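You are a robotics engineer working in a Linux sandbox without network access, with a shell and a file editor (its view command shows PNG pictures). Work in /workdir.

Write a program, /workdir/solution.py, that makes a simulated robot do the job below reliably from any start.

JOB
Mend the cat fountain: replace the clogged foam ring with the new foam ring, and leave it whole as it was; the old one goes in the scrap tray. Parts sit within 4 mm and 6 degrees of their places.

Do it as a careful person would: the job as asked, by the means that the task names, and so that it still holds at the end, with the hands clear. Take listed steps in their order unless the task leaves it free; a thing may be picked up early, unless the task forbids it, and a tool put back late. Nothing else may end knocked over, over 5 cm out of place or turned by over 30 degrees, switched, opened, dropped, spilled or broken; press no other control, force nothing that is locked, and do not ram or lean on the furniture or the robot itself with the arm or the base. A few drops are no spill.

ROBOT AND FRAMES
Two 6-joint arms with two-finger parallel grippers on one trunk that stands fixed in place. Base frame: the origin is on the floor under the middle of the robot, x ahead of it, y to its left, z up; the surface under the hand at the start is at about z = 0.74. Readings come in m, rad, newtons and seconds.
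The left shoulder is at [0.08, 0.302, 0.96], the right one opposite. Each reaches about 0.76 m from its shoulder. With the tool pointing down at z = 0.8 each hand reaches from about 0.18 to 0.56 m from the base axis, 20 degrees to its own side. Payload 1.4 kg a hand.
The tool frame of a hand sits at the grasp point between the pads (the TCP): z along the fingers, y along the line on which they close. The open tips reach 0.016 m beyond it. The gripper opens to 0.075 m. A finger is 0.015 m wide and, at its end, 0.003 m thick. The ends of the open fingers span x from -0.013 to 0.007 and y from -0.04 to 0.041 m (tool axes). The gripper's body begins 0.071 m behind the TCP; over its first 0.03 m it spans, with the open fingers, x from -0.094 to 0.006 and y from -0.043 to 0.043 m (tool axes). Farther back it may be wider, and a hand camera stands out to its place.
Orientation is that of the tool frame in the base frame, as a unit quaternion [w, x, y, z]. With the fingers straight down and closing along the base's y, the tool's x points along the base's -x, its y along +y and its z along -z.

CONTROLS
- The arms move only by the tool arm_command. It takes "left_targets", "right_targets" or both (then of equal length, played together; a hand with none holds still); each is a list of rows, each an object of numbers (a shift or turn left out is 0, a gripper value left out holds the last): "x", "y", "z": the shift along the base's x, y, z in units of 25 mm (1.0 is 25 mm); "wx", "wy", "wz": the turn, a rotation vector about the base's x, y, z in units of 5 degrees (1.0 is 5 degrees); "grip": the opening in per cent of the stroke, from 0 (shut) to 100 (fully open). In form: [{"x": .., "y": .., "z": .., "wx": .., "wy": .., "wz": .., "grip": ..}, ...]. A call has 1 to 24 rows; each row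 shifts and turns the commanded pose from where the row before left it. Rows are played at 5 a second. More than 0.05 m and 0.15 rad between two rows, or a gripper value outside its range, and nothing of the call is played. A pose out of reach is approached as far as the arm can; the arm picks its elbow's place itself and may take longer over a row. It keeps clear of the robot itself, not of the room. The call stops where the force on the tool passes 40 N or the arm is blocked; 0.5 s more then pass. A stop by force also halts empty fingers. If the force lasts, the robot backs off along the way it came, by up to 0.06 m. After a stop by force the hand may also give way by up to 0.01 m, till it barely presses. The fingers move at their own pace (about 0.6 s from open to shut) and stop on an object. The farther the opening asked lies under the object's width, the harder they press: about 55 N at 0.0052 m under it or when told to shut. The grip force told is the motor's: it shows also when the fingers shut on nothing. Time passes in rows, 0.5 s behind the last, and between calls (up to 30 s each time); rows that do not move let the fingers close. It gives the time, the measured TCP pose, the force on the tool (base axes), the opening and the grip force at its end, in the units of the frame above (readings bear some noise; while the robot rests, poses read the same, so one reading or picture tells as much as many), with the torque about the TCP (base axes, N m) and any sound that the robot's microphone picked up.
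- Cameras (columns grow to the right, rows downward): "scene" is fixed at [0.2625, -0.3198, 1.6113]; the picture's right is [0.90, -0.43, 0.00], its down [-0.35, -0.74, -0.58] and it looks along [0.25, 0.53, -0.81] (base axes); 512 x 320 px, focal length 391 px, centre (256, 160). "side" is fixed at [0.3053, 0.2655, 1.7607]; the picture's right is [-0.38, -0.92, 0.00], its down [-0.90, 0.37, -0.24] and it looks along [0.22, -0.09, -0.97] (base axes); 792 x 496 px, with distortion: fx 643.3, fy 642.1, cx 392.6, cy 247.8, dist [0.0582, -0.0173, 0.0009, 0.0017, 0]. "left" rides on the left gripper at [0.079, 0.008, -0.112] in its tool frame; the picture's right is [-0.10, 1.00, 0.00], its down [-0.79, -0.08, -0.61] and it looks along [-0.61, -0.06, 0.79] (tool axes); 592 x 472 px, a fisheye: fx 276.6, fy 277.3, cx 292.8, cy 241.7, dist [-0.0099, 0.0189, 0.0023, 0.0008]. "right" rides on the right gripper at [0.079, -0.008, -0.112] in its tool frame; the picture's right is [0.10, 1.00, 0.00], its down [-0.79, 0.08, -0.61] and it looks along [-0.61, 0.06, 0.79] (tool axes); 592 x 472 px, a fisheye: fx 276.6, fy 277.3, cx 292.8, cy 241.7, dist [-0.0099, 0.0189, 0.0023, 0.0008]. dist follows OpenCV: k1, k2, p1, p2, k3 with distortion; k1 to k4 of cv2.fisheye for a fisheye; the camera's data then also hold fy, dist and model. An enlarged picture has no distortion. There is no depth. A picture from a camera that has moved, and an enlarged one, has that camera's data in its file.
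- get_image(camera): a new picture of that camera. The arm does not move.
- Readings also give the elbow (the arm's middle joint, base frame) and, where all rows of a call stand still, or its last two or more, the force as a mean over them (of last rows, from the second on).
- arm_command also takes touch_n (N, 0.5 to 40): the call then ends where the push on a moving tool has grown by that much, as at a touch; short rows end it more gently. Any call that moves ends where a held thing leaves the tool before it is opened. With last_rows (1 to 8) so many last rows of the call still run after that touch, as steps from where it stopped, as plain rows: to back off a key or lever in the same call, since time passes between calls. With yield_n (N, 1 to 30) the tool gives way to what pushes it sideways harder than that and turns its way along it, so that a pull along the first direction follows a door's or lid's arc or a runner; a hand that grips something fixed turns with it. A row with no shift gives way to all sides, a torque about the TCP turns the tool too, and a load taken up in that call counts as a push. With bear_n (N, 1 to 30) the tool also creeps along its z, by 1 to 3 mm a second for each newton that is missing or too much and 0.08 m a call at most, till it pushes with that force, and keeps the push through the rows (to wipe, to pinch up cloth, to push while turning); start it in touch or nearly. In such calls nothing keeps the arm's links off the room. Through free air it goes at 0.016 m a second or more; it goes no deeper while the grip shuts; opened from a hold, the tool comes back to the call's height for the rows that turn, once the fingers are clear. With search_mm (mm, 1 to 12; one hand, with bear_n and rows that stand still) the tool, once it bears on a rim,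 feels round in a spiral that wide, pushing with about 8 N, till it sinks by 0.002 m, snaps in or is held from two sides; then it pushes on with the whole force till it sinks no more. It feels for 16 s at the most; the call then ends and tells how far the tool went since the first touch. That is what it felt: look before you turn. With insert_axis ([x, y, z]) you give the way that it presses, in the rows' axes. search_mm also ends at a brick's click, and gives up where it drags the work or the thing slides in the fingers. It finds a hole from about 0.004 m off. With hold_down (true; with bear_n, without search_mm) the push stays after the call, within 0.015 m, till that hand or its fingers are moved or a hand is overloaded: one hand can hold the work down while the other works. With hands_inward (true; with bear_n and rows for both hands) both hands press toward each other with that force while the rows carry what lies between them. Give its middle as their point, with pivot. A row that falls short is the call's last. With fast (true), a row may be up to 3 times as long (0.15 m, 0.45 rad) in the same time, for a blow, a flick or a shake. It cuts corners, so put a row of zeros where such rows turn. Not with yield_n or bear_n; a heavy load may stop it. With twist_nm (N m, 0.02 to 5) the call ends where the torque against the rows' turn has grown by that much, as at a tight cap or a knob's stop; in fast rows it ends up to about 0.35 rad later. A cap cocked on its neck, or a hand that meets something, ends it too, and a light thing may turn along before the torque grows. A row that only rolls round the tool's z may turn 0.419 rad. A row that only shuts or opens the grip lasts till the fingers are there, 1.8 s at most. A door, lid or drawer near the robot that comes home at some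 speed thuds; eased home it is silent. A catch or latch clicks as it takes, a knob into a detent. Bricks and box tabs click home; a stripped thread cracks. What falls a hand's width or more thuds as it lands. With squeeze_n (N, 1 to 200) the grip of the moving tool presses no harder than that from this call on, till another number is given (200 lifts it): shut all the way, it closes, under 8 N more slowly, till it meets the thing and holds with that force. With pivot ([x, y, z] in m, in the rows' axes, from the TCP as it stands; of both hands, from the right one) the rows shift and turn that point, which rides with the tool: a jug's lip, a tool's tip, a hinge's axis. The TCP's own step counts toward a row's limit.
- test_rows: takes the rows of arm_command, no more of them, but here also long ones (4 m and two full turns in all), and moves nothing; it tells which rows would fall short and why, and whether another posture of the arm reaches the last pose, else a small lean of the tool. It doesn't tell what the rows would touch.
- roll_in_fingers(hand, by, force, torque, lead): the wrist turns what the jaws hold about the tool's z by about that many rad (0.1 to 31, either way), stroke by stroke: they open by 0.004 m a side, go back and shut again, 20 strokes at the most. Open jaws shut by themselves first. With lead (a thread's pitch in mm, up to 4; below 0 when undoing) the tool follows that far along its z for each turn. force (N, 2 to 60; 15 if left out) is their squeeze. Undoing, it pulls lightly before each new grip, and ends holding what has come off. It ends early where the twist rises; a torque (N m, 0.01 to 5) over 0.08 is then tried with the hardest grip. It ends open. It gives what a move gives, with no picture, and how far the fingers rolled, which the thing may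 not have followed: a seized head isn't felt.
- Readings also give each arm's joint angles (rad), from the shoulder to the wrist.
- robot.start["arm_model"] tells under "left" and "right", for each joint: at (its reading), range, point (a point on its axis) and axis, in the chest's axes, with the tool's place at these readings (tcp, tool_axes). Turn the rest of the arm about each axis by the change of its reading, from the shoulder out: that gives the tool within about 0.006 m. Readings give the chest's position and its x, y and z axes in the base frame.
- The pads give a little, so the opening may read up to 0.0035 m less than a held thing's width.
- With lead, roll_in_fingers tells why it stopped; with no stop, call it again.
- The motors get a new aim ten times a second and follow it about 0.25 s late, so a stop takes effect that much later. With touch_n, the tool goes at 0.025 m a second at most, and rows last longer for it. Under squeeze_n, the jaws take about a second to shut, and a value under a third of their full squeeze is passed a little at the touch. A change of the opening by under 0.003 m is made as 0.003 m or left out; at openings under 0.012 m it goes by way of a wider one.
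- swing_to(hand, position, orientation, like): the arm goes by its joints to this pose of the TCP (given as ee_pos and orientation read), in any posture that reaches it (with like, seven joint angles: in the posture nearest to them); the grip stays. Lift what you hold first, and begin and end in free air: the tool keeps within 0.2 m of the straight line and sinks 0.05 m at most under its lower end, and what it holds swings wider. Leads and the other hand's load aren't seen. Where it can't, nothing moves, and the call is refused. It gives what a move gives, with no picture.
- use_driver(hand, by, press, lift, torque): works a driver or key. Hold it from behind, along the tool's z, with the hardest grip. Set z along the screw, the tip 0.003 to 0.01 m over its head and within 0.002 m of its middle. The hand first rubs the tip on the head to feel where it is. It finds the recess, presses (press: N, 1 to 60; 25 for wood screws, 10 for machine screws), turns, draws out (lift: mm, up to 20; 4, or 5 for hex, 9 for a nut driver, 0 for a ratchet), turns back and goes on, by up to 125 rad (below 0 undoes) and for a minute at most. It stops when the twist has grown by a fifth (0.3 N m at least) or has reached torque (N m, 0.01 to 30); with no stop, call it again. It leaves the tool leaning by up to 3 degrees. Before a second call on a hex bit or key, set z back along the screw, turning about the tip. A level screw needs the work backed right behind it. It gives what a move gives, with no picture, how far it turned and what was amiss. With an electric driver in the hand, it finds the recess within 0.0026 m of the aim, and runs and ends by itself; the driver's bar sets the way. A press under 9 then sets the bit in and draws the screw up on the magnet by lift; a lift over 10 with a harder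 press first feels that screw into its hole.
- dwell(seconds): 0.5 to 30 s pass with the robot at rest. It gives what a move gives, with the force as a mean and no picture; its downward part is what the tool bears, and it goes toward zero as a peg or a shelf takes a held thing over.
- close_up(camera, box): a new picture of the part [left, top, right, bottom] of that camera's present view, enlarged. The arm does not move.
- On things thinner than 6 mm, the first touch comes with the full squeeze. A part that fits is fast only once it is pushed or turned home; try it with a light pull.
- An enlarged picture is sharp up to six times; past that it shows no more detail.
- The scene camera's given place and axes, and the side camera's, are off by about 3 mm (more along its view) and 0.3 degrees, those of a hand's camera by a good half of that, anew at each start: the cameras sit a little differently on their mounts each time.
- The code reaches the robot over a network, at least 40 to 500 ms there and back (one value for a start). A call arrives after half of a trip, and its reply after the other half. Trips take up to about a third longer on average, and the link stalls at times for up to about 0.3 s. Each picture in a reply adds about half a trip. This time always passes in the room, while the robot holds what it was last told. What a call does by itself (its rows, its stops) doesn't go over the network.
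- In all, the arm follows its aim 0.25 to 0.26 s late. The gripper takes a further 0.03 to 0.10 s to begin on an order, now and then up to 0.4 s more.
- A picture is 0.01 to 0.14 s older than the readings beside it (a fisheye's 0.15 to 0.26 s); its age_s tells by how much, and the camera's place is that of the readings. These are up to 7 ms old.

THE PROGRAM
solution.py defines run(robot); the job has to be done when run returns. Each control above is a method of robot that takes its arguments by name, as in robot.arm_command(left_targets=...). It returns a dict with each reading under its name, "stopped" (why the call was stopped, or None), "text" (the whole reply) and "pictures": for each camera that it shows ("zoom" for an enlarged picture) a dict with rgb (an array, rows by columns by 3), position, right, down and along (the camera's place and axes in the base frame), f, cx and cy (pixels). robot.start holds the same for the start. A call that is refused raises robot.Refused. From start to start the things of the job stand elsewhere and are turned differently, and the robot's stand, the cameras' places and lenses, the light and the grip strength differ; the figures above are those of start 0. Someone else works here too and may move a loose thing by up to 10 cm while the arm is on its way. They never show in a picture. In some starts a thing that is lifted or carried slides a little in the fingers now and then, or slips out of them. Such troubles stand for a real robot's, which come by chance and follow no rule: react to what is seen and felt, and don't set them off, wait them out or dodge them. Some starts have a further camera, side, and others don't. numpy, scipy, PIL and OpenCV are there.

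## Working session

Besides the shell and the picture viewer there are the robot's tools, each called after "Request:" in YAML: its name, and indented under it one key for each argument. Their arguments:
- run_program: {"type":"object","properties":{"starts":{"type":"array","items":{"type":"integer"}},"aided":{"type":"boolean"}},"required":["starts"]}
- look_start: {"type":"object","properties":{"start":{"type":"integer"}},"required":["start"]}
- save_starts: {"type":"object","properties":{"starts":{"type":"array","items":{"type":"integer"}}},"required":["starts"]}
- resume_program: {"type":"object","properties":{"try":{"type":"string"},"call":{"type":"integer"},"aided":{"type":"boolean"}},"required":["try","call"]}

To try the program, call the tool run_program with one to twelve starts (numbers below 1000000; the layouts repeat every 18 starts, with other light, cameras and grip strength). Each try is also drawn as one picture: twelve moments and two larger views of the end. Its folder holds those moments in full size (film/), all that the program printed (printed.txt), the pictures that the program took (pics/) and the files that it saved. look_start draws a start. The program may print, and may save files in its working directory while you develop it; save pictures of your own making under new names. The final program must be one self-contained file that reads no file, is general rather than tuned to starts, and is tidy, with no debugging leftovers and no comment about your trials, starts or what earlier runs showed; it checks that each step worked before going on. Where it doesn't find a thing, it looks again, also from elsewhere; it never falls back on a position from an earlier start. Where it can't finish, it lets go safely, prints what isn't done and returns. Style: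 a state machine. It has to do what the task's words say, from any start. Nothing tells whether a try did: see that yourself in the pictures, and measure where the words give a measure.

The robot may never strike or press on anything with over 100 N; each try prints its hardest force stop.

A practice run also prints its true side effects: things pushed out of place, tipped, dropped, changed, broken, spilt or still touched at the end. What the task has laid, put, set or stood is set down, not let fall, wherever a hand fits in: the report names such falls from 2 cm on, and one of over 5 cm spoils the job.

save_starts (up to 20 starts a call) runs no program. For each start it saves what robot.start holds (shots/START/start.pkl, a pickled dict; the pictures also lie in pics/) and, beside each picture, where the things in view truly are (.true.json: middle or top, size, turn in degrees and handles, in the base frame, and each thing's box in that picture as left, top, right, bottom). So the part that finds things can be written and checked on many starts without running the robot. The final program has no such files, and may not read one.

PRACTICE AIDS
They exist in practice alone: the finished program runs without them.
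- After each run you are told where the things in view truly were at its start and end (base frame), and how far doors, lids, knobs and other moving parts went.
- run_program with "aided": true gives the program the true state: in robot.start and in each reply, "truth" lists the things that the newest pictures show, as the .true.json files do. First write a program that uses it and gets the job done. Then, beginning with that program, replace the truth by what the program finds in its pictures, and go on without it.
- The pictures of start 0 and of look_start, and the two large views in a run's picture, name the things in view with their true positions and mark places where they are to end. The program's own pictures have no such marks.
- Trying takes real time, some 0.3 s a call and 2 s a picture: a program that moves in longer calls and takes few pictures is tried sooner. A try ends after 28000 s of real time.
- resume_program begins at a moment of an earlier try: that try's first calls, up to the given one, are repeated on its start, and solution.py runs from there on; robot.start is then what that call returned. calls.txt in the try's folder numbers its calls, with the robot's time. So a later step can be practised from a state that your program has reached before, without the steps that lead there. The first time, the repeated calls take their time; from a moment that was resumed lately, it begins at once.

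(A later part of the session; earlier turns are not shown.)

```bash
cd /workdir && cat src/a_geom.py src/b_parts.py src/c_view.py
```

```text
"""Replace the cat fountain's clogged foam ring.

The daisy, the top and the filter are lifted off the riser tube and parked on the bench, the old
ring goes into the scrap tray, and the new ring, the filter, the top and the daisy go back on.
All parts are round, so each is located by fitting its circular edges in a hand camera's picture.
The same fits calibrate the arm, whose readings are off by some degrees at each joint.
"""
import re
from contextlib import suppress
from copy import copy
from dataclasses import dataclass
from enum import Enum
from functools import cache, cached_property
from itertools import islice

import cv2
import numpy as np
from scipy.spatial import cKDTree
from scipy.spatial.transform import Rotation

UP = np.array([0.0, 0.0, 1.0])


# ---------------------------------------------------------------- geometry

def lengths(vectors):
    return np.sqrt(np.einsum('...i,...i', vectors, vectors))


def unit(v):
    v = np.asarray(v, float)
    return v / np.maximum(lengths(v), 1e-12)[..., None]


def norm(v):
    return float(np.linalg.norm(v))


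def turn(rotvec):
    return cv2.Rodrigues(np.array(rotvec, float))[0]


def rotvec(matrix):
    return Rotation.from_matrix(matrix).as_rotvec()


def wrap(angle, period=2 * np.pi):
    return (angle + period / 2) % period - period / 2


def frame(rotation=np.eye(3), position=(0, 0, 0)):
    pose = np.eye(4)
    pose[:3, :3], pose[:3, 3] = rotation, position
    return pose


def inverse(pose):
    return frame(pose[:3, :3].T, -pose[:3, :3].T @ pose[:3, 3])


def carry(pose, points):
    return np.asarray(points) @ pose[:3, :3].T + pose[:3, 3]


def shifted(pose, shift):
    return frame(position=shift) @ pose


def difference(first, last):
    """The shift and the rotation vector that lead from one pose to another."""
    return last[:3, 3] - first[:3, 3], rotvec(last[:3, :3] @ first[:3, :3].T)


def about(point, rotation):
    """A rotation about a point."""
    return frame(rotation, point - rotation @ point)


def attitude(heading, lean):
    """Tool axes with the fingers down, leant forward by lean, and the camera facing heading."""
    return turn(heading * UP) @ turn([0, -lean, 0]) @ np.diag([-1.0, 1.0, -1.0])


def heading_of(tools):
    return np.arctan2(-tools[..., 0, 1], tools[..., 1, 1])


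def lean_of(tools):
    heading = heading_of(tools)
    return np.arctan2(tools[..., 0, 2] * np.cos(heading) + tools[..., 1, 2] * np.sin(heading), -tools[..., 2, 2])


def bearing(v):
    return float(np.arctan2(v[1], v[0]))


def ahead(heading):
    return np.array([np.cos(heading), np.sin(heading), 0.0])


def upright(position, yaw=0.0):
    return frame(turn(yaw * UP), position)


def yaw_of(pose):
    return bearing(turn(tilt_of(pose) * unit(np.cross(pose[:3, 2], UP))) @ pose[:3, 0])


def tilt_of(pose):
    return float(np.arctan2(norm(pose[:2, 2]), pose[2, 2]))


def tilts(angles, spacing):
    """Rotations that lay the vertical every way, by each of these angles."""
    return [turn(tilt * way) for tilt in angles
            for way in circle(1, 0, max(1, round(2 * np.pi * np.sin(tilt) / spacing)))]


def circle(radius, height, count):
    a = np.arange(count) * 2 * np.pi / count
    return np.c_[radius * np.cos(a), radius * np.sin(a), np.full(count, height)]


# ---------------------------------------------------------------- the things of the job

RIM_STEP = 0.0005


@dataclass(frozen=True, eq=False)
class Rim:
    """An upright edge that is no circle: points along it, RIM_STEP apart, and their outward normals."""
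    points: np.ndarray
    outward: np.ndarray
    foot: float
    top: float


def petal_rim(count, distance, radius, foot, top):
    angles = np.arange(-1, 1, RIM_STEP / radius)
    ways = circle(1, 0, count)
    outward = np.vstack([np.outer(np.cos(angles), way) + np.outer(np.sin(angles), np.cross(UP, way)) for way in ways])
    return Rim(np.repeat(distance * ways, len(angles), axis=0) + radius * outward, outward, foot, top)


def box_rim(size, corner, top):
    core = np.r_[size / 2 - corner, 0]
    rays = circle(1, 0, int(2 * size.sum() / RIM_STEP))
    points = rays * norm(size) / 2
    for _ in range(20):
        outward = unit(points - points.clip(-core, core))
        edge = points.clip(-core, core) + corner * outward
        points = rays * lengths(edge)[:, None]
    return Rim(edge, outward, 0, top)


@dataclass(frozen=True, eq=False)
class Shape:
    """A thing round an upright axis; all heights count from its foot."""
    circles: tuple = ()  # sharp edges: (radius, height)
    walls: tuple = ()  # cylinders that show an outline: (radius, foot, top)
    solids: tuple = ()  # what blocks the view: (inner radius, outer radius, foot, top)
    rim: Rim = None

    @cached_property
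    def radius(self):
        return max(s[1] for s in self.solids) if self.solids else lengths(self.rim.points).max()

    @cached_property
    def height(self):
        return max(s[3] for s in self.solids) if self.solids else self.rim.top

    @property
    def middle(self):
        return self.height / 2 * UP

    def heights(self, pose):
        """The heights of its lowest and its highest point."""
        found = [pose[2, 3] + z * pose[2, 2] + side * outer * np.sin(tilt_of(pose))
                 for _, outer, foot, top in self.solids for z in (foot, top) for side in (1, -1)]
        return min(found), max(found)

    def resting(self, rotation, place):
        """The pose in which it is turned like this and rests on a place."""
        return frame(rotation, place - np.r_[(rotation @ self.middle)[:2], self.heights(frame(rotation))[0]])


def stack(*layers):
    """One shape out of (shape, height of its foot) pairs."""
    return Shape(tuple((r, z + h) for s, h in layers for r, z in s.circles),
                 tuple((r, a + h, b + h) for s, h in layers for r, a, b in s.walls),
                 tuple((i, o, a + h, b + h) for s, h in layers for i, o, a, b in s.solids))


@dataclass(frozen=True, eq=False)
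class Thing:
    name: str
    shape: Shape
    colour: str
    symmetry: float  # the turn after which it looks the same


@dataclass(frozen=True, eq=False)
class Part(Thing):
    seat: float  # the height of its foot in the whole fountain
    entry: float  # the height of its foot where it meets the tube or the pump
    play: float  # how far off centre it may be there
    hold: float  # how far over its foot it is gripped
    depth: float  # how far beyond the TCP the pads meet it
    width: float
    squeeze: float
    rests: tuple = (0,)  # the tilts at which it can lie on the bare bench
    soft: bool = False  # off the pump, the fingers close to its width only, so that it stays round

    @property
    def pads(self):
        """Where the pads meet it, in the tool frame."""
        return np.array([-0.003, 0, self.depth])

    @property
    def small(self):
        """Whether all of it fits between the fingers."""
        return 2 * self.shape.radius < FULL_OPENING

    def toppled(self, pose):
        """The pose in which it comes to rest if it is let go on the bench in this one."""
        tilt = tilt_of(pose)
        fall = min(self.rests, key=lambda rest: abs(rest - tilt)) - tilt
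        place = np.r_[carry(pose, self.shape.middle)[:2], self.shape.heights(pose)[0]]
        return self.shape.resting(turn(fall * unit(np.cross(UP, pose[:3, 2]))) @ pose[:3, :3], place)


EIGHTH = np.pi / 4
FULL_OPENING = 0.075
TUBE_TOP = 0.0985
BOWL = Shape(circles=((0.078, 0.0032), (0.085, 0.0603), (0.0807, 0.0618), (0.0734, 0.0094), (0.02, 0.0065),
                      (0.02, 0.0333), (0.0048, TUBE_TOP)),
             walls=((0.02, 0.0065, 0.0333), (0.006, 0.036, 0.097)),
             solids=((0, 0.077, 0.003, 0.006), (0.075, 0.078, 0.003, 0.03), (0.077, 0.081, 0.03, 0.055),
                     (0.0807, 0.085, 0.055, 0.0603), (0, 0.02, 0.006, 0.0333), (0, 0.006, 0, TUBE_TOP)))
RING_SHAPE = Shape(circles=((0.029, 0), (0.029, 0.028), (0.022, 0.028), (0.021, 0.027)), walls=((0.029, 0, 0.028),),
                   solids=((0.0215, 0.029, 0, 0.028),))
RING_OVER = about(RING_SHAPE.middle, turn([np.pi, 0, 0]))  # after this turn a ring looks the same
FILTER_SHAPE = Shape(circles=((0.058, 0), (0.058, 0.008), (0.0538, 0.0092), (0.017, 0.0092), (0.014, 0.0092),
                              (0.014, 0.022), (0.0064, 0.022)),
                     walls=((0.014, 0.009, 0.022),), solids=((0, 0.058, 0, 0.008), (0, 0.014, 0, 0.022)))
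TOP_SHAPE = Shape(circles=((0.086, 0.0006), (0.086, 0.0091), (0.0818, 0.0091), (0.0818, 0.003), (0.016, 0.0033),
                           (0.016, 0.0183), (0.0066, 0.0198)),
                  walls=((0.016, 0.0033, 0.0183),),
                  solids=((0, 0.086, 0.0006, 0.003), (0.0818, 0.086, 0.0006, 0.0091), (0, 0.016, 0, 0.0183),
                          (0, 0.0146, 0, 0.0198)))
DAISY_SHAPE = Shape(circles=((0.011, 0), (0.0075, 0), (0.0108, 0.029)), walls=((0.011, 0, 0.02),),
                    solids=((0, 0.011, 0, 0.02), (0, 0.026, 0.0215, 0.028)),
                    rim=petal_rim(8, 0.018, 0.009, 0.0203, 0.0285))

TRAY_SIZE, TRAY_FLOOR, TRAY_WALL = np.array([0.11, 0.13]), 0.004, 0.003

FOUNTAIN = Thing('fountain', BOWL, 'grey', 2 * np.pi)
TRAY = Thing('scrap tray', Shape(rim=box_rim(TRAY_SIZE - TRAY_WALL, 0.009, 0.025)), 'red', np.pi)
OLD_RING = Part('clogged ring', RING_SHAPE, 'dark', np.pi / 18, seat=0.006, entry=0.036, play=0.004,
                hold=0.023, depth=0.01, width=0.0548, squeeze=8, rests=(0, np.pi / 2), soft=True)
NEW_RING = Part('new ring', RING_SHAPE, 'yellow', np.pi / 18, seat=0.006, entry=0.036, play=0.004,
                hold=0.023, depth=0.01, width=0.0548, squeeze=8, rests=(0, np.pi / 2), soft=True)
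FILTER = Part('filter', FILTER_SHAPE, 'grey', np.pi / 3, seat=0.036, entry=TUBE_TOP, play=0.0016,
              hold=0.0202, depth=0.01, width=0.027, squeeze=40)
TOP = Part('top', TOP_SHAPE, 'grey', np.pi / 18, seat=0.062, entry=TUBE_TOP, play=0.0016,
           hold=0.0147, depth=0.01, width=0.0325, squeeze=50)
DAISY = Part('daisy', DAISY_SHAPE, 'grey', EIGHTH, seat=0.082, entry=TUBE_TOP, play=0.0016,
             hold=0.0245, depth=0.005, width=0.055, squeeze=15, rests=(0, 0.94, 2.95, np.pi))
AS_FOUND = (OLD_RING, FILTER, TOP, DAISY)
MENDED = (NEW_RING, FILTER, TOP, DAISY)

FINGERTIP = np.array([0, 0, 0.016])
HAND_BALLS = np.array(  # x, y, z in the tool frame, and radius: fingers, body, wrist and camera
    [[x, side * y, z, r] for side in (1, -1) for x, y, z, r in (
        (-1, 40, 8, 8), (-8, 44, -15, 15), (-16, 48, -42, 22), (-22, 38, -85, 34), (-66, 20, -92, 30))]
    + [[-44, 0, -150, 42], [-44, 0, -220, 50], [38, 0, -115, 20], [79, 0, -112, 27]]) / 1000
FINGER_OUTLINE = (
    np.array([[6, 41.5, 9], [6, 43.1, 0], [6, 44.8, -10], [6, 46.4, -15], [6, 48.6, -20], [6, 52.7, -30],
              [6, 56.8, -40]]) / 1000,
    np.array([[-8, 37.5, 12], [-13.9, 37.5, 4], [-17.3, 37.5, 0], [-24.1, 37.5, -10], [-29.1, 37.5, -20],
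              [-35.6, 37.5, -30]]) / 1000)
FINGER_CORNERS = np.array([[x, side * y, z] for side in (1, -1) for z in np.arange(16, -61, -6)
                           for x in (6, max(0.65 * z - 17, -45)) for y in (37.5, max(43 - 0.34 * z, 41))]) / 1000


# ---------------------------------------------------------------- pictures and edge fitting

class View:
    """A picture, its lens and the camera's pose in the base frame."""

    def __init__(self, picture):
        self.lens = {k: v for k, v in picture.items() if k != 'rgb'}
        self.rgb = np.ascontiguousarray(picture['rgb'])
        u, _, vt = np.linalg.svd(np.array([picture[k] for k in ('right', 'down', 'along')], float).T)
        self.pose = frame(u @ vt, picture['position'])
        self.height, self.width = self.rgb.shape[:2]
        self.lab = cv2.GaussianBlur(cv2.cvtColor(self.rgb.astype(np.float32) / 255, cv2.COLOR_RGB2Lab), (0, 0), 1.0)
        self.gx = cv2.Sobel(self.lab, cv2.CV_32F, 1, 0, scale=1 / 8)
        self.gy = cv2.Sobel(self.lab, cv2.CV_32F, 0, 1, scale=1 / 8)
        self.screens, self.edge_maps, self.mask = [], [], np.ones(self.rgb.shape[:2], np.float32)

    @property
    def eye(self):
        return self.pose[:3, 3]

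    @property
    def unscreened(self):
        view = copy(self)
        view.screens = []
        return view

    def reduced(self, scale):
        """The same view in a smaller picture."""
        lens = {k: v * scale if k in ('f', 'fy', 'cx', 'cy') else v for k, v in self.lens.items()}
        view = View(dict(lens, rgb=cv2.resize(self.rgb, None, fx=scale, fy=scale, interpolation=cv2.INTER_AREA)))
        view.pose, view.screens = self.pose, self.screens
        return view.only(cv2.resize(self.mask, (view.width, view.height), interpolation=cv2.INTER_AREA))

    def only(self, mask):
        """The same view without the edges that lie outside a mask."""
        view = copy(self)
        view.gx, view.gy, view.mask, view.edge_maps = self.gx * mask[..., None], self.gy * mask[..., None], mask, []
        return view

    def project(self, points):
        return project(self.lens, self.pose, points)

    def inside(self, pixels, margin=4):
        return np.all((pixels > margin) & (pixels < np.array([self.width, self.height]) - 1 - margin), axis=-1)

    def sees(self, points):
        """Which points lie in the picture, with no known thing in front of them."""
        seen = self.inside(self.project(points))
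        for screen in self.screens:
            seen &= ~screen(points, self.eye)
        return seen

    def edge_strength(self, pixels, normals, offsets):
        """The colour step along each normal, at each offset from each pixel."""
        tangents = np.c_[normals[:, 1], -normals[:, 0]]
        across = along = 0
        for k in (-2, 0, 2):
            at = pixels[:, None] + offsets[None, :, None] * normals[:, None] + k * tangents[:, None]
            gx, gy = sample(self.gx, at), sample(self.gy, at)
            across = across + gx * normals[:, 0, None, None] + gy * normals[:, 1, None, None]
            along = along + gx * tangents[:, 0, None, None] + gy * tangents[:, 1, None, None]
        return np.maximum(lengths(across) - lengths(along), 0) / 3

    def nearest_edges(self, pixels, normals, width):
        """For each pixel the offset to the likeliest edge within width, and its clarity (0 to 1)."""
        offsets = np.arange(-width - 1, width + 1.01, 0.5)
        s = self.edge_strength(pixels, normals, offsets)
        middle = s[:, 1:-1]
        clarity = ((middle > s[:, :-2]) & (middle >= s[:, 2:])) * middle / (middle + 1.0)
        j = (clarity * np.exp(-0.5 * (offsets[1:-1] / (0.7 * width)) ** 2)).argmax(1)
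        i = np.arange(len(j))
        bend = np.minimum(s[i, j] - 2 * s[i, j + 1] + s[i, j + 2], -1e-6)
        return offsets[j + 1] + np.clip(0.25 * (s[i, j] - s[i, j + 2]) / bend, -0.25, 0.25), clarity[i, j]

    def oriented_edges(self):
        """Half-size maps of edge clarity, one for each of twelve directions; copies of the view share them."""
        if not self.edge_maps:
            steps = [lengths(self.gx * np.cos(a) + self.gy * np.sin(a))
                     for a in np.arange(12, dtype=np.float32) * np.float32(np.pi / 12)]
            for across, along in zip(steps, steps[6:] + steps[:6]):
                step = np.maximum(across - 1.5 * along, 0)
                self.edge_maps.append(cv2.dilate(step / (step + 1), np.ones((3, 3)))[::2, ::2])
        return self.edge_maps


def project(lens, pose, points):
    """Pixel indices (column, row) of base-frame points."""
    p = (np.atleast_2d(points) - pose[:3, 3]) @ pose[:3, :3]
    if lens.get('model') == 'fisheye':
        r = np.hypot(p[:, 0], p[:, 1])
        theta = np.arctan2(r, p[:, 2])
        gain = theta * np.polyval(np.r_[np.asarray(lens['dist'])[::-1], 1], theta ** 2) / np.maximum(r, 1e-12)
        x, y = p[:, 0] * gain, p[:, 1] * gain
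    else:
        depth = np.maximum(p[:, 2], 1e-4)
        x, y = p[:, 0] / depth, p[:, 1] / depth
        if 'dist' in lens:
            k1, k2, p1, p2, k3 = lens['dist']
            r2 = np.minimum(x * x + y * y, 1.5)
            gain = 1 + r2 * (k1 + r2 * (k2 + r2 * k3))
            x, y = x * gain + 2 * p1 * x * y + p2 * (r2 + 2 * x * x), y * gain + p1 * (r2 + 2 * y * y) + 2 * p2 * x * y
    return np.c_[lens['cx'] - 0.5 + lens['f'] * x, lens['cy'] - 0.5 + lens.get('fy', lens['f']) * y]


def sample(image, pixels):
    pixels = np.clip(pixels, -9, 9999).astype(np.float32)
    return cv2.remap(image, pixels[..., 0], pixels[..., 1], cv2.INTER_LINEAR, borderMode=cv2.BORDER_CONSTANT)


def behind_solids(solids, points, eye, skin=3e-4):
    """Which points are hidden from the eye by hollow cylinders that stand on the z axis."""
    ray = eye - points
    rise = np.where(abs(ray[:, 2]) < 1e-9, 1e-9, ray[:, 2])
    nearest = -(points[:, :2] * ray[:, :2]).sum(1) / ((ray[:, :2] ** 2).sum(1) + 1e-12)
    hidden = np.zeros(len(points), bool)
    for inner, outer, foot, top in solids:
        a, b = (foot + skin - points[:, 2]) / rise, (top - skin - points[:, 2]) / rise
        first, last = np.maximum(np.minimum(a, b), 0), np.minimum(np.maximum(a, b), 1)
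        r0, r1, least = (lengths(points[:, :2] + t[:, None] * ray[:, :2])
                         for t in (first, last, np.clip(nearest, first, last)))
        hidden |= (last > first) & (least < outer - skin) & (np.maximum(r0, r1) > inner + skin)
    return hidden


def shape_screen(shape, pose, skin=-0.001):
    """A test for what a shape hides."""
    back = inverse(pose)
    return lambda points, eye: behind_solids(shape.solids, carry(back, points), carry(back, eye), skin)


def gripper_screen(tool, opening):
    """A test for what the fingers and the gripper's body hide."""
    half, back = opening / 2, inverse(tool)
    hulls = [np.array([[1, 0, 0, 0.008], [0, 0, 1, 0.018], [-1, 0, 0.72, 0.019], [0, -side, 0, 0.001 - half],
                       [0, side, 0.33, half + 0.0105], [0, 0, -1, 0.08]]) for side in (1, -1)]
    hulls.append(np.array([[1, 0, 0, 0.01], [-1, 0, 0, 0.1], [0, 1, 0, 0.06], [0, -1, 0, 0.06],
                           [0, 0, 1, -0.052], [0, 0, -1, 0.25]]))

    def hides(points, eye):
        points = carry(back, points)
        ray = carry(back, eye) - points
        hidden = np.zeros(len(points), bool)
        for hull in hulls:
            slope = ray @ hull[:, :3].T
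            t = (hull[:, 3] - points @ hull[:, :3].T) / np.where(abs(slope) < 1e-12, 1e-12, slope)
            hidden |= np.where(slope < 0, t, 0).max(1).clip(0) < np.where(slope >= 0, t, 1).min(1).clip(None, 1)
        return hidden
    return hides


def outline(view, shape, pose, spacing=5):
    """The shape's visible edge points: their places, their pixels and their normals in the picture."""
    eye = carry(inverse(pose), view.eye)
    step = spacing * norm(eye) / view.lens['f']
    points, tangents = [], []
    for radius, height in shape.circles:
        points.append(circle(radius, height, int(np.clip(2 * np.pi * radius / step, 20, 400))))
        tangents.append(np.cross(UP, points[-1]) / radius)
    for radius, foot, top in shape.walls:
        if norm(eye[:2]) > 1.1 * radius:
            count = max(2, int((top - foot) / step))
            z = foot + (top - foot) * (np.arange(count) + 0.5) / count
            for a in bearing(eye) + np.array([1, -1]) * np.arccos(radius / norm(eye[:2])):
                points.append(np.c_[0 * z + radius * np.cos(a), 0 * z + radius * np.sin(a), z])
                tangents.append(np.tile(UP, (count, 1)))
    if shape.rim:
        rim, outward = (a[::max(1, round(step / RIM_STEP))] for a in (shape.rim.points, shape.rim.outward))
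        facing = ((eye - rim) * outward).sum(1) > 0
        for height, in_sight in ((shape.rim.top, eye[2] > shape.rim.top), (shape.rim.foot, eye[2] < shape.rim.foot)):
            points.append(rim[facing | in_sight] + height * UP)
            tangents.append(np.cross(UP, outward[facing | in_sight]))
    points, tangents = np.vstack(points), np.vstack(tangents) @ pose[:3, :3].T
    seen = ~behind_solids(shape.solids, points, eye)
    points = carry(pose, points)
    seen &= view.sees(points)
    return (points[seen],) + pixel_normals(view, points[seen], tangents[seen])


def pixel_normals(view, points, tangents):
    pixels = view.project(points)
    along = unit(view.project(points + 1e-4 * tangents) - pixels)
    return pixels, np.c_[-along[:, 1], along[:, 0]]


def shares(pixels):
    """How much each outline point counts: edges that fall together in the picture count once."""
    return 1 / cKDTree(pixels).query_ball_point(pixels, 2.5, return_length=True)


def robust_step(view, points, pixels, normals, motions, width, prior, pull):
    """The mix of the motions that best lays the points on edges; also each point's match, and the mix's weight."""
    offset, clarity = view.nearest_edges(pixels, normals, width)
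    slope = np.stack([((view.project(points + 1e-5 * m) - pixels) * normals).sum(1) / 1e-5 for m in motions], 1)
    step = np.zeros(len(motions))
    for scale in (width / 2, width / 3, width / 4, width / 4):
        weight = 0.5 * (clarity / (1 + ((offset - slope @ step) / scale) ** 2)) ** 2
        information = slope.T @ (weight[:, None] * slope)
        step = np.linalg.solve(information + prior, slope.T @ (weight * offset) + prior @ pull)
    return step, clarity * np.exp(-0.5 * (offset - slope @ step) ** 2), information


@dataclass
class Fit:
    pose: np.ndarray
    score: float = 0.0
    points: float = 0.0
    information: np.ndarray = None


def refine(view, shape, pose, expected, slack, widths=(6, 4, 3, 2, 2)):
    """Slide and tilt a pose onto the picture's edges; slack is how far (m, m, m, rad) it may be from expected."""
    prior = np.diag(np.r_[slack, slack[3], 0.3] ** -2.0)
    for width in widths:
        points, pixels, normals = outline(view, shape, pose)
        if len(points) < 15:
            return Fit(pose)
        centre = pose[:3, 3]
        axes = np.vstack([unit(expected[:3, :2].T), pose[:3, 2] * bool(shape.rim)])
        motions = [*np.eye(3), *(np.cross(axis, points - centre) for axis in axes)]
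        pull = np.r_[expected[:3, 3] - centre, axes[:2] @ np.cross(pose[:3, 2], expected[:3, 2]), 0]
        step, match, information = robust_step(view, points, pixels, normals, motions, width, prior, pull)
        pose = shifted(about(centre, turn(step[3:] @ axes)) @ pose, step[:3])
    share = shares(pixels)
    return Fit(pose, np.average(match, weights=share), share.sum(), information[:5, :5])


def candidates(view, shape, pose, reach, scales):
    """Fits near a pose, by sliding the shape's outline over the picture by up to reach (m); the best first."""
    ray = carry(pose, shape.middle) - view.eye
    span = int(np.clip(reach * view.lens['f'] / norm(ray) / 2, 2, 90))
    maps = [np.pad(m, span + 1) for m in view.oriented_edges()]
    found = []
    for scale in scales:
        trial = shifted(pose, (scale - 1) * ray)
        _, pixels, normals = outline(view, shape, trial)
        if len(pixels) < 15:
            continue
        votes = np.zeros((2 * span + 1, 2 * span + 1), np.float32)
        directions = np.round(np.arctan2(normals[:, 1], normals[:, 0]) / np.pi * 12).astype(int) % 12
        share = shares(pixels)
        for (x, y), direction, weight in zip(np.round(pixels / 2).astype(int) + 1, directions, share.tolist()):
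            votes += weight * maps[direction][y:y + 2 * span + 1, x:x + 2 * span + 1]
        centre = view.eye + scale * ray
        slope = (view.project(centre + 1e-5 * np.cross(np.eye(3), scale * ray)) - view.project(centre)).T / 1e-5
        peaks = sorted(zip(*np.nonzero(votes == cv2.dilate(votes, np.ones((5, 5))))), key=lambda p: -votes[p])
        for y, x in peaks[:2]:
            swing = turn(np.linalg.pinv(slope, 1e-3) @ (2 * np.array([x - span, y - span])))
            found.append(Fit(about(view.eye, swing) @ trial, votes[y, x] / share.sum(), share.sum()))
    return sorted(found, key=lambda fit: -fit.score)


def locate(view, shape, expected, reach, slack):
    """The best fit of a shape within reach of where it is expected."""
    spread = min(2.5 * slack[2] / norm(expected[:3, 3] - view.eye), 0.09)
    scales = 1 + np.arange(-int(spread / 0.022), int(spread / 0.022) + 1) * 0.022
    starts = [expected] + [fit.pose for fit in candidates(view, shape, expected, reach, scales)[:5]]
    if shape is DAISY.shape:
        starts = [start @ frame(turn(k * EIGHTH / 4 * UP)) for start in starts[:4] for k in (0, -1, 1, 2)]
    return max((refine(view, shape, start, expected, slack) for start in starts), key=lambda fit: fit.score)


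def hunt(view, shape, guesses, reach, depth):
    """The best fits of a shape that is turned as one of the guesses, within reach aside and depth along the view."""
    distance = norm(guesses[0][:3, 3] - view.eye)
    coarse = view.reduced(min(40 * distance / (shape.radius * view.lens['f']), 1))
    scales = 1 + 0.05 * np.arange(-round(depth / distance / 0.05), round(depth / distance / 0.05) + 1)
    slack = np.array([0.01, 0.01, 0.008, 0.2])
    fits = [fit for guess in guesses for fit in candidates(coarse, shape, guess, reach, scales)[:2]]
    fits = [refine(coarse, shape, fit.pose, fit.pose, slack, (3, 2, 2)) for fit in weightiest(fits, 60)]
    return weightiest([locate(view, shape, fit.pose, 0.004, slack / 2) for fit in weightiest(fits, 8)], 8)


def confirmed(views, shape, pose):
    """The fit of a shape near a pose, scored in all the views together; one that is mostly hidden proves little."""
    fits = [locate(view, shape, pose, 0.008, np.array([0.006, 0.006, 0.005, 0.08])) for view in views]
    whole = sum(shares(outline(view.unscreened, shape, pose)[1]).sum() for view in views)
    points = max(sum(fit.points for fit in fits), 0.6 * whole, 150)
    return Fit(weightiest(fits, 1)[0].pose, sum(fit.score * fit.points for fit in fits) / points, points)


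def weightiest(fits, count):
    """The fits that explain most: a high score on many points."""
    return sorted(fits, key=lambda fit: -(fit.score - 0.15) * np.sqrt(fit.points))[:count]


def finger_offset(view, tool):
    """How far, in tool axes, the hand camera sits from its given place, from the open fingers' outline."""
    edges = [np.linspace(a, b, 5, endpoint=False) * [1, side, 1]
             for line in FINGER_OUTLINE for a, b in zip(line[:-1], line[1:]) for side in (1, -1)]
    points = carry(tool, np.vstack(edges))
    tangents = np.vstack([np.tile(unit(e[1] - e[0]), (len(e), 1)) for e in edges]) @ tool[:3, :3].T
    best = (0.0, np.zeros(3))
    for start in np.vstack([np.zeros(3), 0.003 * np.eye(3), -0.003 * np.eye(3)]):
        shift = start
        for width in (8, 5, 3, 2, 2):
            pixels, normals = pixel_normals(view, points + shift, tangents)
            step, match, _ = robust_step(view, points + shift, pixels, normals, np.eye(3), width,
                                         np.eye(3) / 0.003 ** 2, -shift)
            shift = shift + step
        best = max(best, (match.mean(), -shift @ tool[:3, :3]), key=lambda b: b[0])
    return best
```

```bash
cd /workdir && cat src/d_arm.py src/e_bench.py
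```

```text
# ---------------------------------------------------------------- the arms

JOINTS = [0, 1, 3, 4, 5, 6]
STIFFNESS = np.array([80.0, 80, 80, 10, 10, 10])  # N m per rad
STICTION = 0.013  # how far a command runs ahead before the tool changes from rising to sinking
LEAST_ELBOW = 0.5  # a straighter arm moves in jerks


class Trouble(Exception):
    """A step did not go as it should."""


class Stuck(Trouble):
    """The hand does not come up."""


class Missing(Trouble):
    """A thing is not where it was."""

    def __init__(self, thing):
        super().__init__(f'the {thing.name} is not found')
        self.thing = thing


class Link:
    """The robot, its latest readings and the sounds it has heard."""

    def __init__(self, robot):
        self.robot = robot
        self.readings = dict(robot.start)
        self.sounds = ''

    def call(self, name, **arguments):
        try:
            reply = getattr(self.robot, name)(**arguments)
        except self.robot.Refused as refusal:
            raise Trouble(f'{name} was refused: {refusal}') from refusal
        self.readings.update(reply)
        self.sounds += ''.join(line for line in reply['text'].splitlines() if line.startswith('heard'))
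        return reply


class Arm:
    """One arm. Poses are true ones: the readings, corrected by the calibrated joint errors."""

    def __init__(self, link, side):
        self.link, self.side = link, side
        start = link.robot.start
        model = start['arm_model'][side]
        chest = frame(np.array(start['chest axes'], float).T, start['chest position'])
        self.axes = unit(np.array(model['axis'])[JOINTS]) @ chest[:3, :3].T
        self.points = carry(chest, np.array(model['point'])[JOINTS])
        self.rest = np.array(model['at'])[JOINTS]
        self.limits = np.array(model['range'])[JOINTS].T
        self.tool_at_rest = chest @ frame(Rotation.from_matrix(np.array(model['tool_axes']).T).as_matrix(), model['tcp'])
        self.shoulder = self.points[0]
        self.span = lengths(np.diff(self.points[1:5], axis=0)).sum()
        self.wrist = carry(inverse(self.tool_at_rest), self.points[4])
        self.errors = np.zeros(9)  # six joint offsets, and the sag of the three joints that bear weight
        self.lens = {k: v for k, v in start['pictures'][side].items() if k != 'rgb'}
        first = View(start['pictures'][side])
        self.mount = inverse(self.read_pose) @ first.pose
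        score, offset = finger_offset(first, self.read_pose)
        self.mount_error = offset if score > 0.5 else np.zeros(3)

    def reading(self, name):
        return self.link.readings[f'{self.side}_{name}']

    @property
    def joints(self):
        return np.array(self.reading('joint angles'))[JOINTS]

    @property
    def opening(self):
        return self.reading('opening')

    @property
    def grip_force(self):
        return self.reading('gripper_force')

    @property
    def push(self):
        """How hard the tool pushes down, friction included."""
        return self.reading('ft_force')[2]

    @property
    def read_pose(self):
        w, x, y, z = self.reading('orientation')
        return frame(Rotation.from_quat([x, y, z, w]).as_matrix(), self.reading('ee_pos'))

    @property
    def pose(self):
        return self.correction(self.joints) @ self.read_pose

    def chain(self, joints):
        """The tool's pose and each joint's axis and place."""
        pose, axes, points = np.eye(4), [], []
        for axis, point, angle in zip(self.axes, self.points, joints - self.rest):
            axes.append(pose[:3, :3] @ axis)
            points.append(carry(pose, point))
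            pose = pose @ about(point, turn(axis * angle))
        return pose @ self.tool_at_rest, np.array(axes), np.array(points)

    def correction(self, joints, errors=None):
        """The motion from the tool's read pose to its true one."""
        errors = self.errors if errors is None else errors
        tool, axes, points = self.chain(joints)
        hand = carry(tool, [-0.044, 0, -0.13])
        masses = np.array([(points[1] + points[2]) / 2, (points[2] + points[3]) / 2, hand])
        angles = errors[:6].copy()
        for k in range(3):
            load = np.cross(masses[k:] - points[k + 1], -UP).sum(0) @ axes[k + 1]
            angles[k + 1] += errors[6 + k] * load
        return self.chain(joints + angles)[0] @ inverse(tool)

    def solve(self, pose, seed=None):
        """Joint angles for a read pose, and whether they reach it."""
        joints = self.joints if seed is None else seed
        for _ in range(40):
            tool, axes, points = self.chain(joints)
            miss = np.r_[pose[:3, 3] - tool[:3, 3], 0.3 * rotvec(pose[:3, :3] @ tool[:3, :3].T)]
            if norm(miss) < 1e-4:
                return joints, True
            slope = np.c_[np.cross(axes, tool[:3, 3] - points), 0.3 * axes].T
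            step = np.linalg.solve(slope.T @ slope + 1e-5 * np.eye(6), slope.T @ miss)
            joints = np.clip(joints + step / max(1, 2.5 * abs(step).max()), *self.limits)
        return joints, False

    def to_read(self, pose):
        """What the readings show when the tool truly is at this pose, or as near it as a bent elbow allows."""
        for short in np.arange(0, 0.1, 0.003):
            joints, near = self.joints, shifted(pose, -short * ahead(self.heading_to(pose[:3, 3])))
            for _ in range(2):
                joints, _ = self.solve(inverse(self.correction(joints)) @ near, joints)
            if joints[2] > LEAST_ELBOW:
                break
        return inverse(self.correction(joints)) @ near

    def heading_to(self, point):
        return bearing(point[:2] - self.shoulder[:2])

    def spans(self, pose):
        """Whether the arm is long enough for a pose, roughly."""
        return norm(carry(pose, self.wrist) - self.points[1]) < self.span + 0.05

    def reaches(self, pose, spare):
        """Whether the arm gets to a pose, and spare (m) beyond it, well within its joints' ranges."""
        if not self.spans(pose):
            return False
        heading = self.heading_to(pose[:3, 3])
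        joints = np.array([-heading, 0.5, 1.5, 0.7, np.pi / 2, 0])
        for trial in (pose, shifted(pose, spare * ahead(heading))):
            joints, reached = self.solve(inverse(self.correction(joints)) @ trial, joints)
            if not (reached and joints[2] > LEAST_ELBOW and abs(joints - self.limits).min() > 0.1):
                return False
        return True

    def play(self, rows):
        """Play rows of (shift, rotation vector). A row that falls short ends a call, so the rest follows in the next."""
        rows = [dict(zip(('x', 'y', 'z', 'wx', 'wy', 'wz'), map(float, np.r_[shift / 0.025, np.degrees(spin) / 5])))
                for shift, spin in rows]
        while rows:
            opening = self.opening
            reply = self.link.call('arm_command', **{f'{self.side}_targets': rows[:24]})
            if reply['stopped']:
                raise Trouble(reply['stopped'])
            if opening - self.opening > 0.006:
                raise Trouble('the fingers have lost their hold')
            short = re.search(r'as far as the arm can: row (\d+)', reply['text'])
            rows = rows[int(short[1]) if short else 24:]

    def move(self, *waypoints, step=0.03):
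        """Go through the waypoints in straight lines."""
        poses = [self.read_pose, *map(self.to_read, waypoints)]
        self.play([row for a, b in zip(poses, poses[1:]) for row in rows_between(a, b, step)])

    def settle(self, pose, tolerance, tries=8):
        """Go to a pose and work off what the soft joints leave; height and tilt count for less."""
        for _ in range(tries):
            shift, spin = difference(self.pose, pose)
            if max(norm(shift[:2]), abs(shift[2]) / 2, norm(spin) * 0.07) < tolerance:
                return True
            self.move(pose)
        return False

    def lower(self, pose, step, firmness=1.0, play=0.0):
        """Sink along the plumb line through a pose, down to it or lightly onto what is in the way.

        The tool counts as held up once it pushes, or once its command has run well ahead of it.
        It may stray from the line by play (m). Gives the height that is left.
        """
        left, lead, slack = self.pose[2, 3] - pose[2, 3], np.zeros((2, 3)), STICTION
        while left > 0.0007:
            aim = shifted(pose, (left - np.clip(left - 0.012, 0.003, step)) * UP)
            shift, spin = difference(self.pose, aim)
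            if max(norm(shift[:2]), norm(spin) * 0.07) < play:
                aim = shifted(self.pose, shift[2] * UP)
            self.move(aim)
            left, behind = self.pose[2, 3] - pose[2, 3], np.array(difference(self.pose, aim))
            lead, slack = (lead + behind, slack) if behind[0, 2] < 0.4 * shift[2] else (0 * lead, 0)
            if -lead[0, 2] > 0.01 * firmness + slack or lead.any() and self.push > 4.5 * firmness:
                self.play([-lead / 2] * 2)
                break
        return left

    def lift(self, height, step=0.01):
        """Rise along the plumb line, in short steps until the joints give, unless something holds the tool down."""
        start, risen, lead = self.pose, 0, np.zeros((2, 3))
        while risen < height - 0.003:
            if lead[0, 2] > STICTION + 0.03 or -self.push > 12:
                self.play([-lead / 3] * 3)
                raise Stuck('something holds the hand down')
            aim = shifted(start, min(risen + (step if risen > 0.002 else 0.007), height + 0.002) * UP)
            self.move(aim)
            risen, lead = self.pose[2, 3] - start[2, 3], lead + difference(self.pose, aim)

    def bent(self, joints, force):
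        """The pose to command so that the fingertips press with this force."""
        tool, axes, points = self.chain(joints)
        return self.chain(joints + np.cross(axes, carry(tool, FINGERTIP) - points) @ force / STIFFNESS)[0]

    def grip(self, opening, **options):
        row = {'grip': float(np.clip(100 * opening / FULL_OPENING, 0, 100))}
        self.link.call('arm_command', **{f'{self.side}_targets': [row]}, **options)

    def feels_something(self):
        """Whether anything is between the fingers; a light grip is tightened a little to find out."""
        if self.opening > 0.012 and self.grip_force < 2:
            self.grip(self.opening - 0.006)
        return self.opening > 0.005 and self.grip_force > 0.7

    def shoot(self, tool='get_image', key=None, **arguments):
        """A picture from the hand; it is taken anew if the arm has moved on since its readings."""
        for _ in range(3):
            view = View(self.link.call(tool, camera=self.side, **arguments)['pictures'][key or self.side])
            if norm(view.eye - (self.read_pose @ self.mount)[:3, 3]) < 0.0025:
                break
            self.link.call('dwell', seconds=0.5)
        return Shot(self, view, self.joints, self.read_pose, self.opening)

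    def close_up(self, points, margin):
        """An enlarged picture of these points and margin (m) around them."""
        camera = self.pose @ self.mount
        pixels = project(self.lens, camera, points)
        pad = margin * self.lens['f'] / norm(points.mean(0) - camera[:3, 3])
        middle, half = (pixels.min(0) + pixels.max(0)) / 2, np.clip(np.ptp(pixels, axis=0).max() / 2 + pad, 55, 170)
        size = 2 * np.array([self.lens['cx'], self.lens['cy']]) - 16
        low = np.clip(middle - half, 0, size - 2 * half)
        return self.shoot('close_up', 'zoom', box=[int(v) for v in (*low, *(low + 2 * half))])


def rows_between(first, last, step):
    shift, spin = difference(first, last)
    count = int(np.ceil(max(norm(shift) / step, norm(spin) / 0.1, 1)))
    return [(shift / count, spin / count)] * count


@dataclass
class Shot:
    """A hand camera's picture, with the readings it was taken at."""
    arm: Arm
    as_read: View
    joints: np.ndarray
    read_pose: np.ndarray
    opening: float

    @property
    def view(self):
        """The picture, placed by the arm's present calibration."""
        correction = self.arm.correction(self.joints)
        tool, view = correction @ self.read_pose, copy(self.as_read)
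        view.pose = shifted(correction @ view.pose, tool[:3, :3] @ self.arm.mount_error)
        view.screens = [gripper_screen(tool, self.opening)]
        return view


class Calibration:
    """A Kalman filter over both arms' joint errors, the bench's height and the places of the things."""

    def __init__(self, arms, names, bench):
        self.arms = arms
        self.slots = {name: slice(19 + 2 * i, 21 + 2 * i) for i, name in enumerate(names)}
        arm_spread = np.r_[np.radians([0.7, 1.0, 1.0, 3.0, 2.0, 4.0]), 0.015, 0.02, 0.05]
        self.state = np.r_[np.zeros(18), bench, np.zeros(2 * len(names))]
        self.covariance = np.diag(np.r_[arm_spread, arm_spread, 0.003, np.ones(2 * len(names))] ** 2)

    @property
    def bench(self):
        return float(self.state[18])

    def place(self, name):
        return np.r_[self.state[self.slots[name]], self.bench]

    def set_place(self, name, place, spread):
        slot = self.slots[name]
        self.state[slot] = place[:2]
        self.covariance[slot, :] = self.covariance[:, slot] = 0
        self.covariance[slot, slot] = spread ** 2 * np.eye(2)

    def update(self, shot, name, fit):
        """Learn from a fit of a thing that stands on the bench; gives whether it was credible, and its pose."""
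        arm, joints = shot.arm, shot.joints
        own = slice(9 * self.arms.index(arm), 9 * self.arms.index(arm) + 9)
        self.covariance[self.slots[name], self.slots[name]] += 0.0005 ** 2 * np.eye(2)
        as_read = inverse(arm.correction(joints)) @ fit.pose

        def mismatch(state):
            pose = arm.correction(joints, state[own]) @ as_read
            return np.r_[pose[:3, 3] - np.r_[state[self.slots[name]], state[18]], -pose[1, 2], pose[0, 2]]

        noise = 4 * np.linalg.inv(fit.information + np.diag([1e3] * 3 + [30] * 2))
        noise += np.diag([0.001, 0.001, 0.001, 0.005, 0.005]) ** 2
        used = np.r_[own, 18, self.slots[name]]
        state = self.state
        for _ in range(2):
            miss = mismatch(state)
            slope = np.zeros((5, len(state)))
            for i in used:
                slope[:, i] = (mismatch(state + 1e-6 * (np.arange(len(state)) == i)) - miss) / 1e-6
            spread = slope @ self.covariance @ slope.T + noise
            gain = self.covariance @ slope.T @ np.linalg.inv(spread)
            surprise = miss + slope @ (self.state - state)
            state = self.state - gain @ surprise
        credible = surprise @ np.linalg.solve(spread, surprise) < 6 ** 2
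        if credible:
            self.state, self.covariance = state, self.covariance - gain @ spread @ gain.T
            for i, each in enumerate(self.arms):
                each.errors = state[9 * i:9 * i + 9]
        return credible, arm.correction(joints) @ as_read


# ---------------------------------------------------------------- the bench from above

CELL = 0.005
CORNER = np.array([0.1, -0.6])
CELLS = np.stack(np.meshgrid(np.arange(160), np.arange(300), indexing='ij'), -1) * CELL + CORNER
UNKNOWN_HEIGHT = 0.1  # taken for things that are no part of the job


def cell_points(height):
    return np.c_[CELLS.reshape(-1, 2), np.full(CELLS[..., 0].size, height)]


def cell_value(grid, points):
    cells = np.round((np.asarray(points)[..., :2] - CORNER) / CELL).astype(int).clip(0, np.array(grid.shape) - 1)
    return grid[cells[..., 0], cells[..., 1]]


def disc(centre, radius):
    return lengths(CELLS - centre[:2]) <= radius


def distance_to(mask):
    return cv2.distanceTransform(np.uint8(~mask), cv2.DIST_L2, 5) * CELL


def tones(view, points=None):
    """Redness, blueness and lightness as logarithms, at these points or in the whole picture."""
    rgb = np.log(cv2.GaussianBlur(view.rgb.astype(np.float32), (0, 0), 1.0) + 4)
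    if points is not None:
        rgb = sample(rgb, view.project(points).reshape(-1, 1, 2) if len(points) < 30000
                     else view.project(points).reshape(CELLS.shape)).reshape(-1, 3)
    return np.stack([rgb[..., 0] - rgb[..., 1], rgb[..., 2] - rgb[..., 1], rgb[..., 1]], -1)


def wood_tone(view, bench):
    """The tone of the bench: the commonest warm one in front of the robot."""
    points = cell_points(bench)[::7]
    points = points[(abs(points[:, 0] - 0.48) < 0.2) & (abs(points[:, 1] - 0.15) < 0.45)]
    points = points[view.sees(points)]
    if len(points) < 30:
        return None
    found = tones(view, points)
    warmth = found[:, 0] - found[:, 1]
    tone = np.median(found[warmth >= np.median(warmth)], axis=0)
    for _ in range(4):
        miss = lengths((found - tone) / [0.08, 0.13, 0.6])
        tone = found[miss <= max(1, np.quantile(miss, 0.1))].mean(0)
    return tone


def shows(tone, colour):
    """Which tones, counted from that of the bench, belong to a colour."""
    red, blue, light = np.moveaxis(tone, -1, 0)
    is_wood = (np.hypot(red / 0.1, blue / 0.17) < 1) & (light > -0.7) & (light < 0.5)
    return {'wood': is_wood,
            'grey': ~is_wood & (red < 0) & (red > -0.45) & (blue > 0.1),
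            'dark': (light < -0.45) & (abs(red) < 0.25) & (blue < 0.25),
            'yellow': (blue < -0.35) & (red < 0.25),
            'red': red > 0.45}[colour]


def colour_map(view, colour, bench, height=0.0):
    """Which cells are seen to show a colour at that height over the bench."""
    points, wood = cell_points(bench + height), wood_tone(view, bench)
    if wood is None:
        return np.zeros(CELLS.shape[:2], bool)
    steep = unit(view.eye - points)[:, 2] > 0.3
    return (shows(tones(view, points) - wood, colour) & view.sees(points) & steep).reshape(CELLS.shape[:2])


def coloured_only(view, colour, wood):
    """A view with only those edges that touch a patch of this colour."""
    patches = cv2.morphologyEx(np.float32(shows(tones(view) - wood, colour)), cv2.MORPH_OPEN, np.ones((7, 7)))
    return view.only(cv2.GaussianBlur(cv2.dilate(patches, np.ones((13, 13))), (0, 0), 1.5))


def patch_map(view, colour, radius, bench, height):
    """For each cell, how well a patch of that colour and size, set in other colours, matches there."""
    coloured = np.float32(colour_map(view, colour, bench, height))
    span = int((radius + 0.025) / CELL)
    apart = np.hypot(*np.mgrid[-span:span + 1, -span:span + 1]) * CELL
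    inner, outer = apart <= radius, (apart > radius + CELL) & (apart <= radius + 0.025)
    return cv2.filter2D(coloured, -1, inner / inner.sum() - outer / outer.sum())


def peaks_of(match, radius, bench, least):
    """The places of the four best matches."""
    span = int((radius + 0.03) / CELL)
    peaks = np.argwhere((match == cv2.dilate(match, np.ones((span, span)))) & (match > least))
    return [np.r_[CELLS[i, j], bench] for i, j in sorted(peaks, key=lambda p: -match[p[0], p[1]])[:4]]


def tray_poses(view, bench):
    """Poses of the red patches that are about as large as the scrap tray."""
    red = np.uint8(colour_map(view, 'red', bench, 0.003) & colour_map(view, 'red', bench, 0.023))
    red = cv2.morphologyEx(red, cv2.MORPH_CLOSE, np.ones((3, 3)))
    for contour in cv2.findContours(red, cv2.RETR_EXTERNAL, cv2.CHAIN_APPROX_NONE)[0]:
        middle, size, angle = cv2.minAreaRect(np.ascontiguousarray(contour[:, 0, ::-1]))
        if abs((np.sort(size) + 0.5) * CELL - TRAY_SIZE).max() < 0.03:
            for quarter in (0, np.pi / 2):
                yield upright(np.r_[np.array(middle) * CELL + CORNER, bench], np.radians(angle) + quarter)


def sightings(views, shape, colour, bench, height):
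    """Places where a shape may stand, as (place, {view's number: fit}); those that most views agree on first."""
    groups = []
    for number, view in enumerate(views):
        if shape is TRAY.shape:
            guesses = tray_poses(view, bench)
        else:
            guesses = map(upright, peaks_of(patch_map(view, colour, shape.radius, bench, height), shape.radius, bench, 0.15))
        for guess in guesses:
            fit, place = locate(view, shape, guess, 0.025, np.array([0.02, 0.02, 0.012, 0.07])), guess[:3, 3]
            if fit.score > 0.3:
                group = next((fits for first, fits in groups if norm(first - place) < 0.06), None)
                if group is None:
                    groups.append((place, {number: fit}))
                elif number not in group or group[number].score < fit.score:
                    group[number] = fit
    return sorted(groups, key=lambda group: -sum(fit.score - 0.25 for fit in group[1].values()))


class BenchMap:
    """Where the bench is bare, and where things stand that are no part of the job."""

    def __init__(self, views, bench, known):
        votes = sum(np.uint8(colour_map(view, 'wood', bench)) for view in views)
        bare = cv2.morphologyEx(np.uint8(votes >= 2), cv2.MORPH_CLOSE, np.ones((3, 3)))
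        broad = cv2.morphologyEx(bare, cv2.MORPH_OPEN, np.ones((9, 9)))
        _, labels, stats, _ = cv2.connectedComponentsWithStats(broad)
        if len(stats) < 2:
            raise Trouble('no bare bench is in view')
        largest = np.uint8(labels == 1 + stats[1:, cv2.CC_STAT_AREA].argmax())
        top = cv2.fillConvexPoly(np.zeros_like(bare), cv2.convexHull(cv2.findNonZero(largest)), 1) > 0
        bare = (bare > 0) & top
        for centre, radius, _ in known:
            bare |= top & disc(centre, radius + 0.02)
        self.room = distance_to(~bare)
        covered = ~bare & (distance_to(~top) > 0.02)
        self.gap = distance_to(cv2.morphologyEx(np.uint8(covered), cv2.MORPH_OPEN, np.ones((4, 4))) > 0)
```

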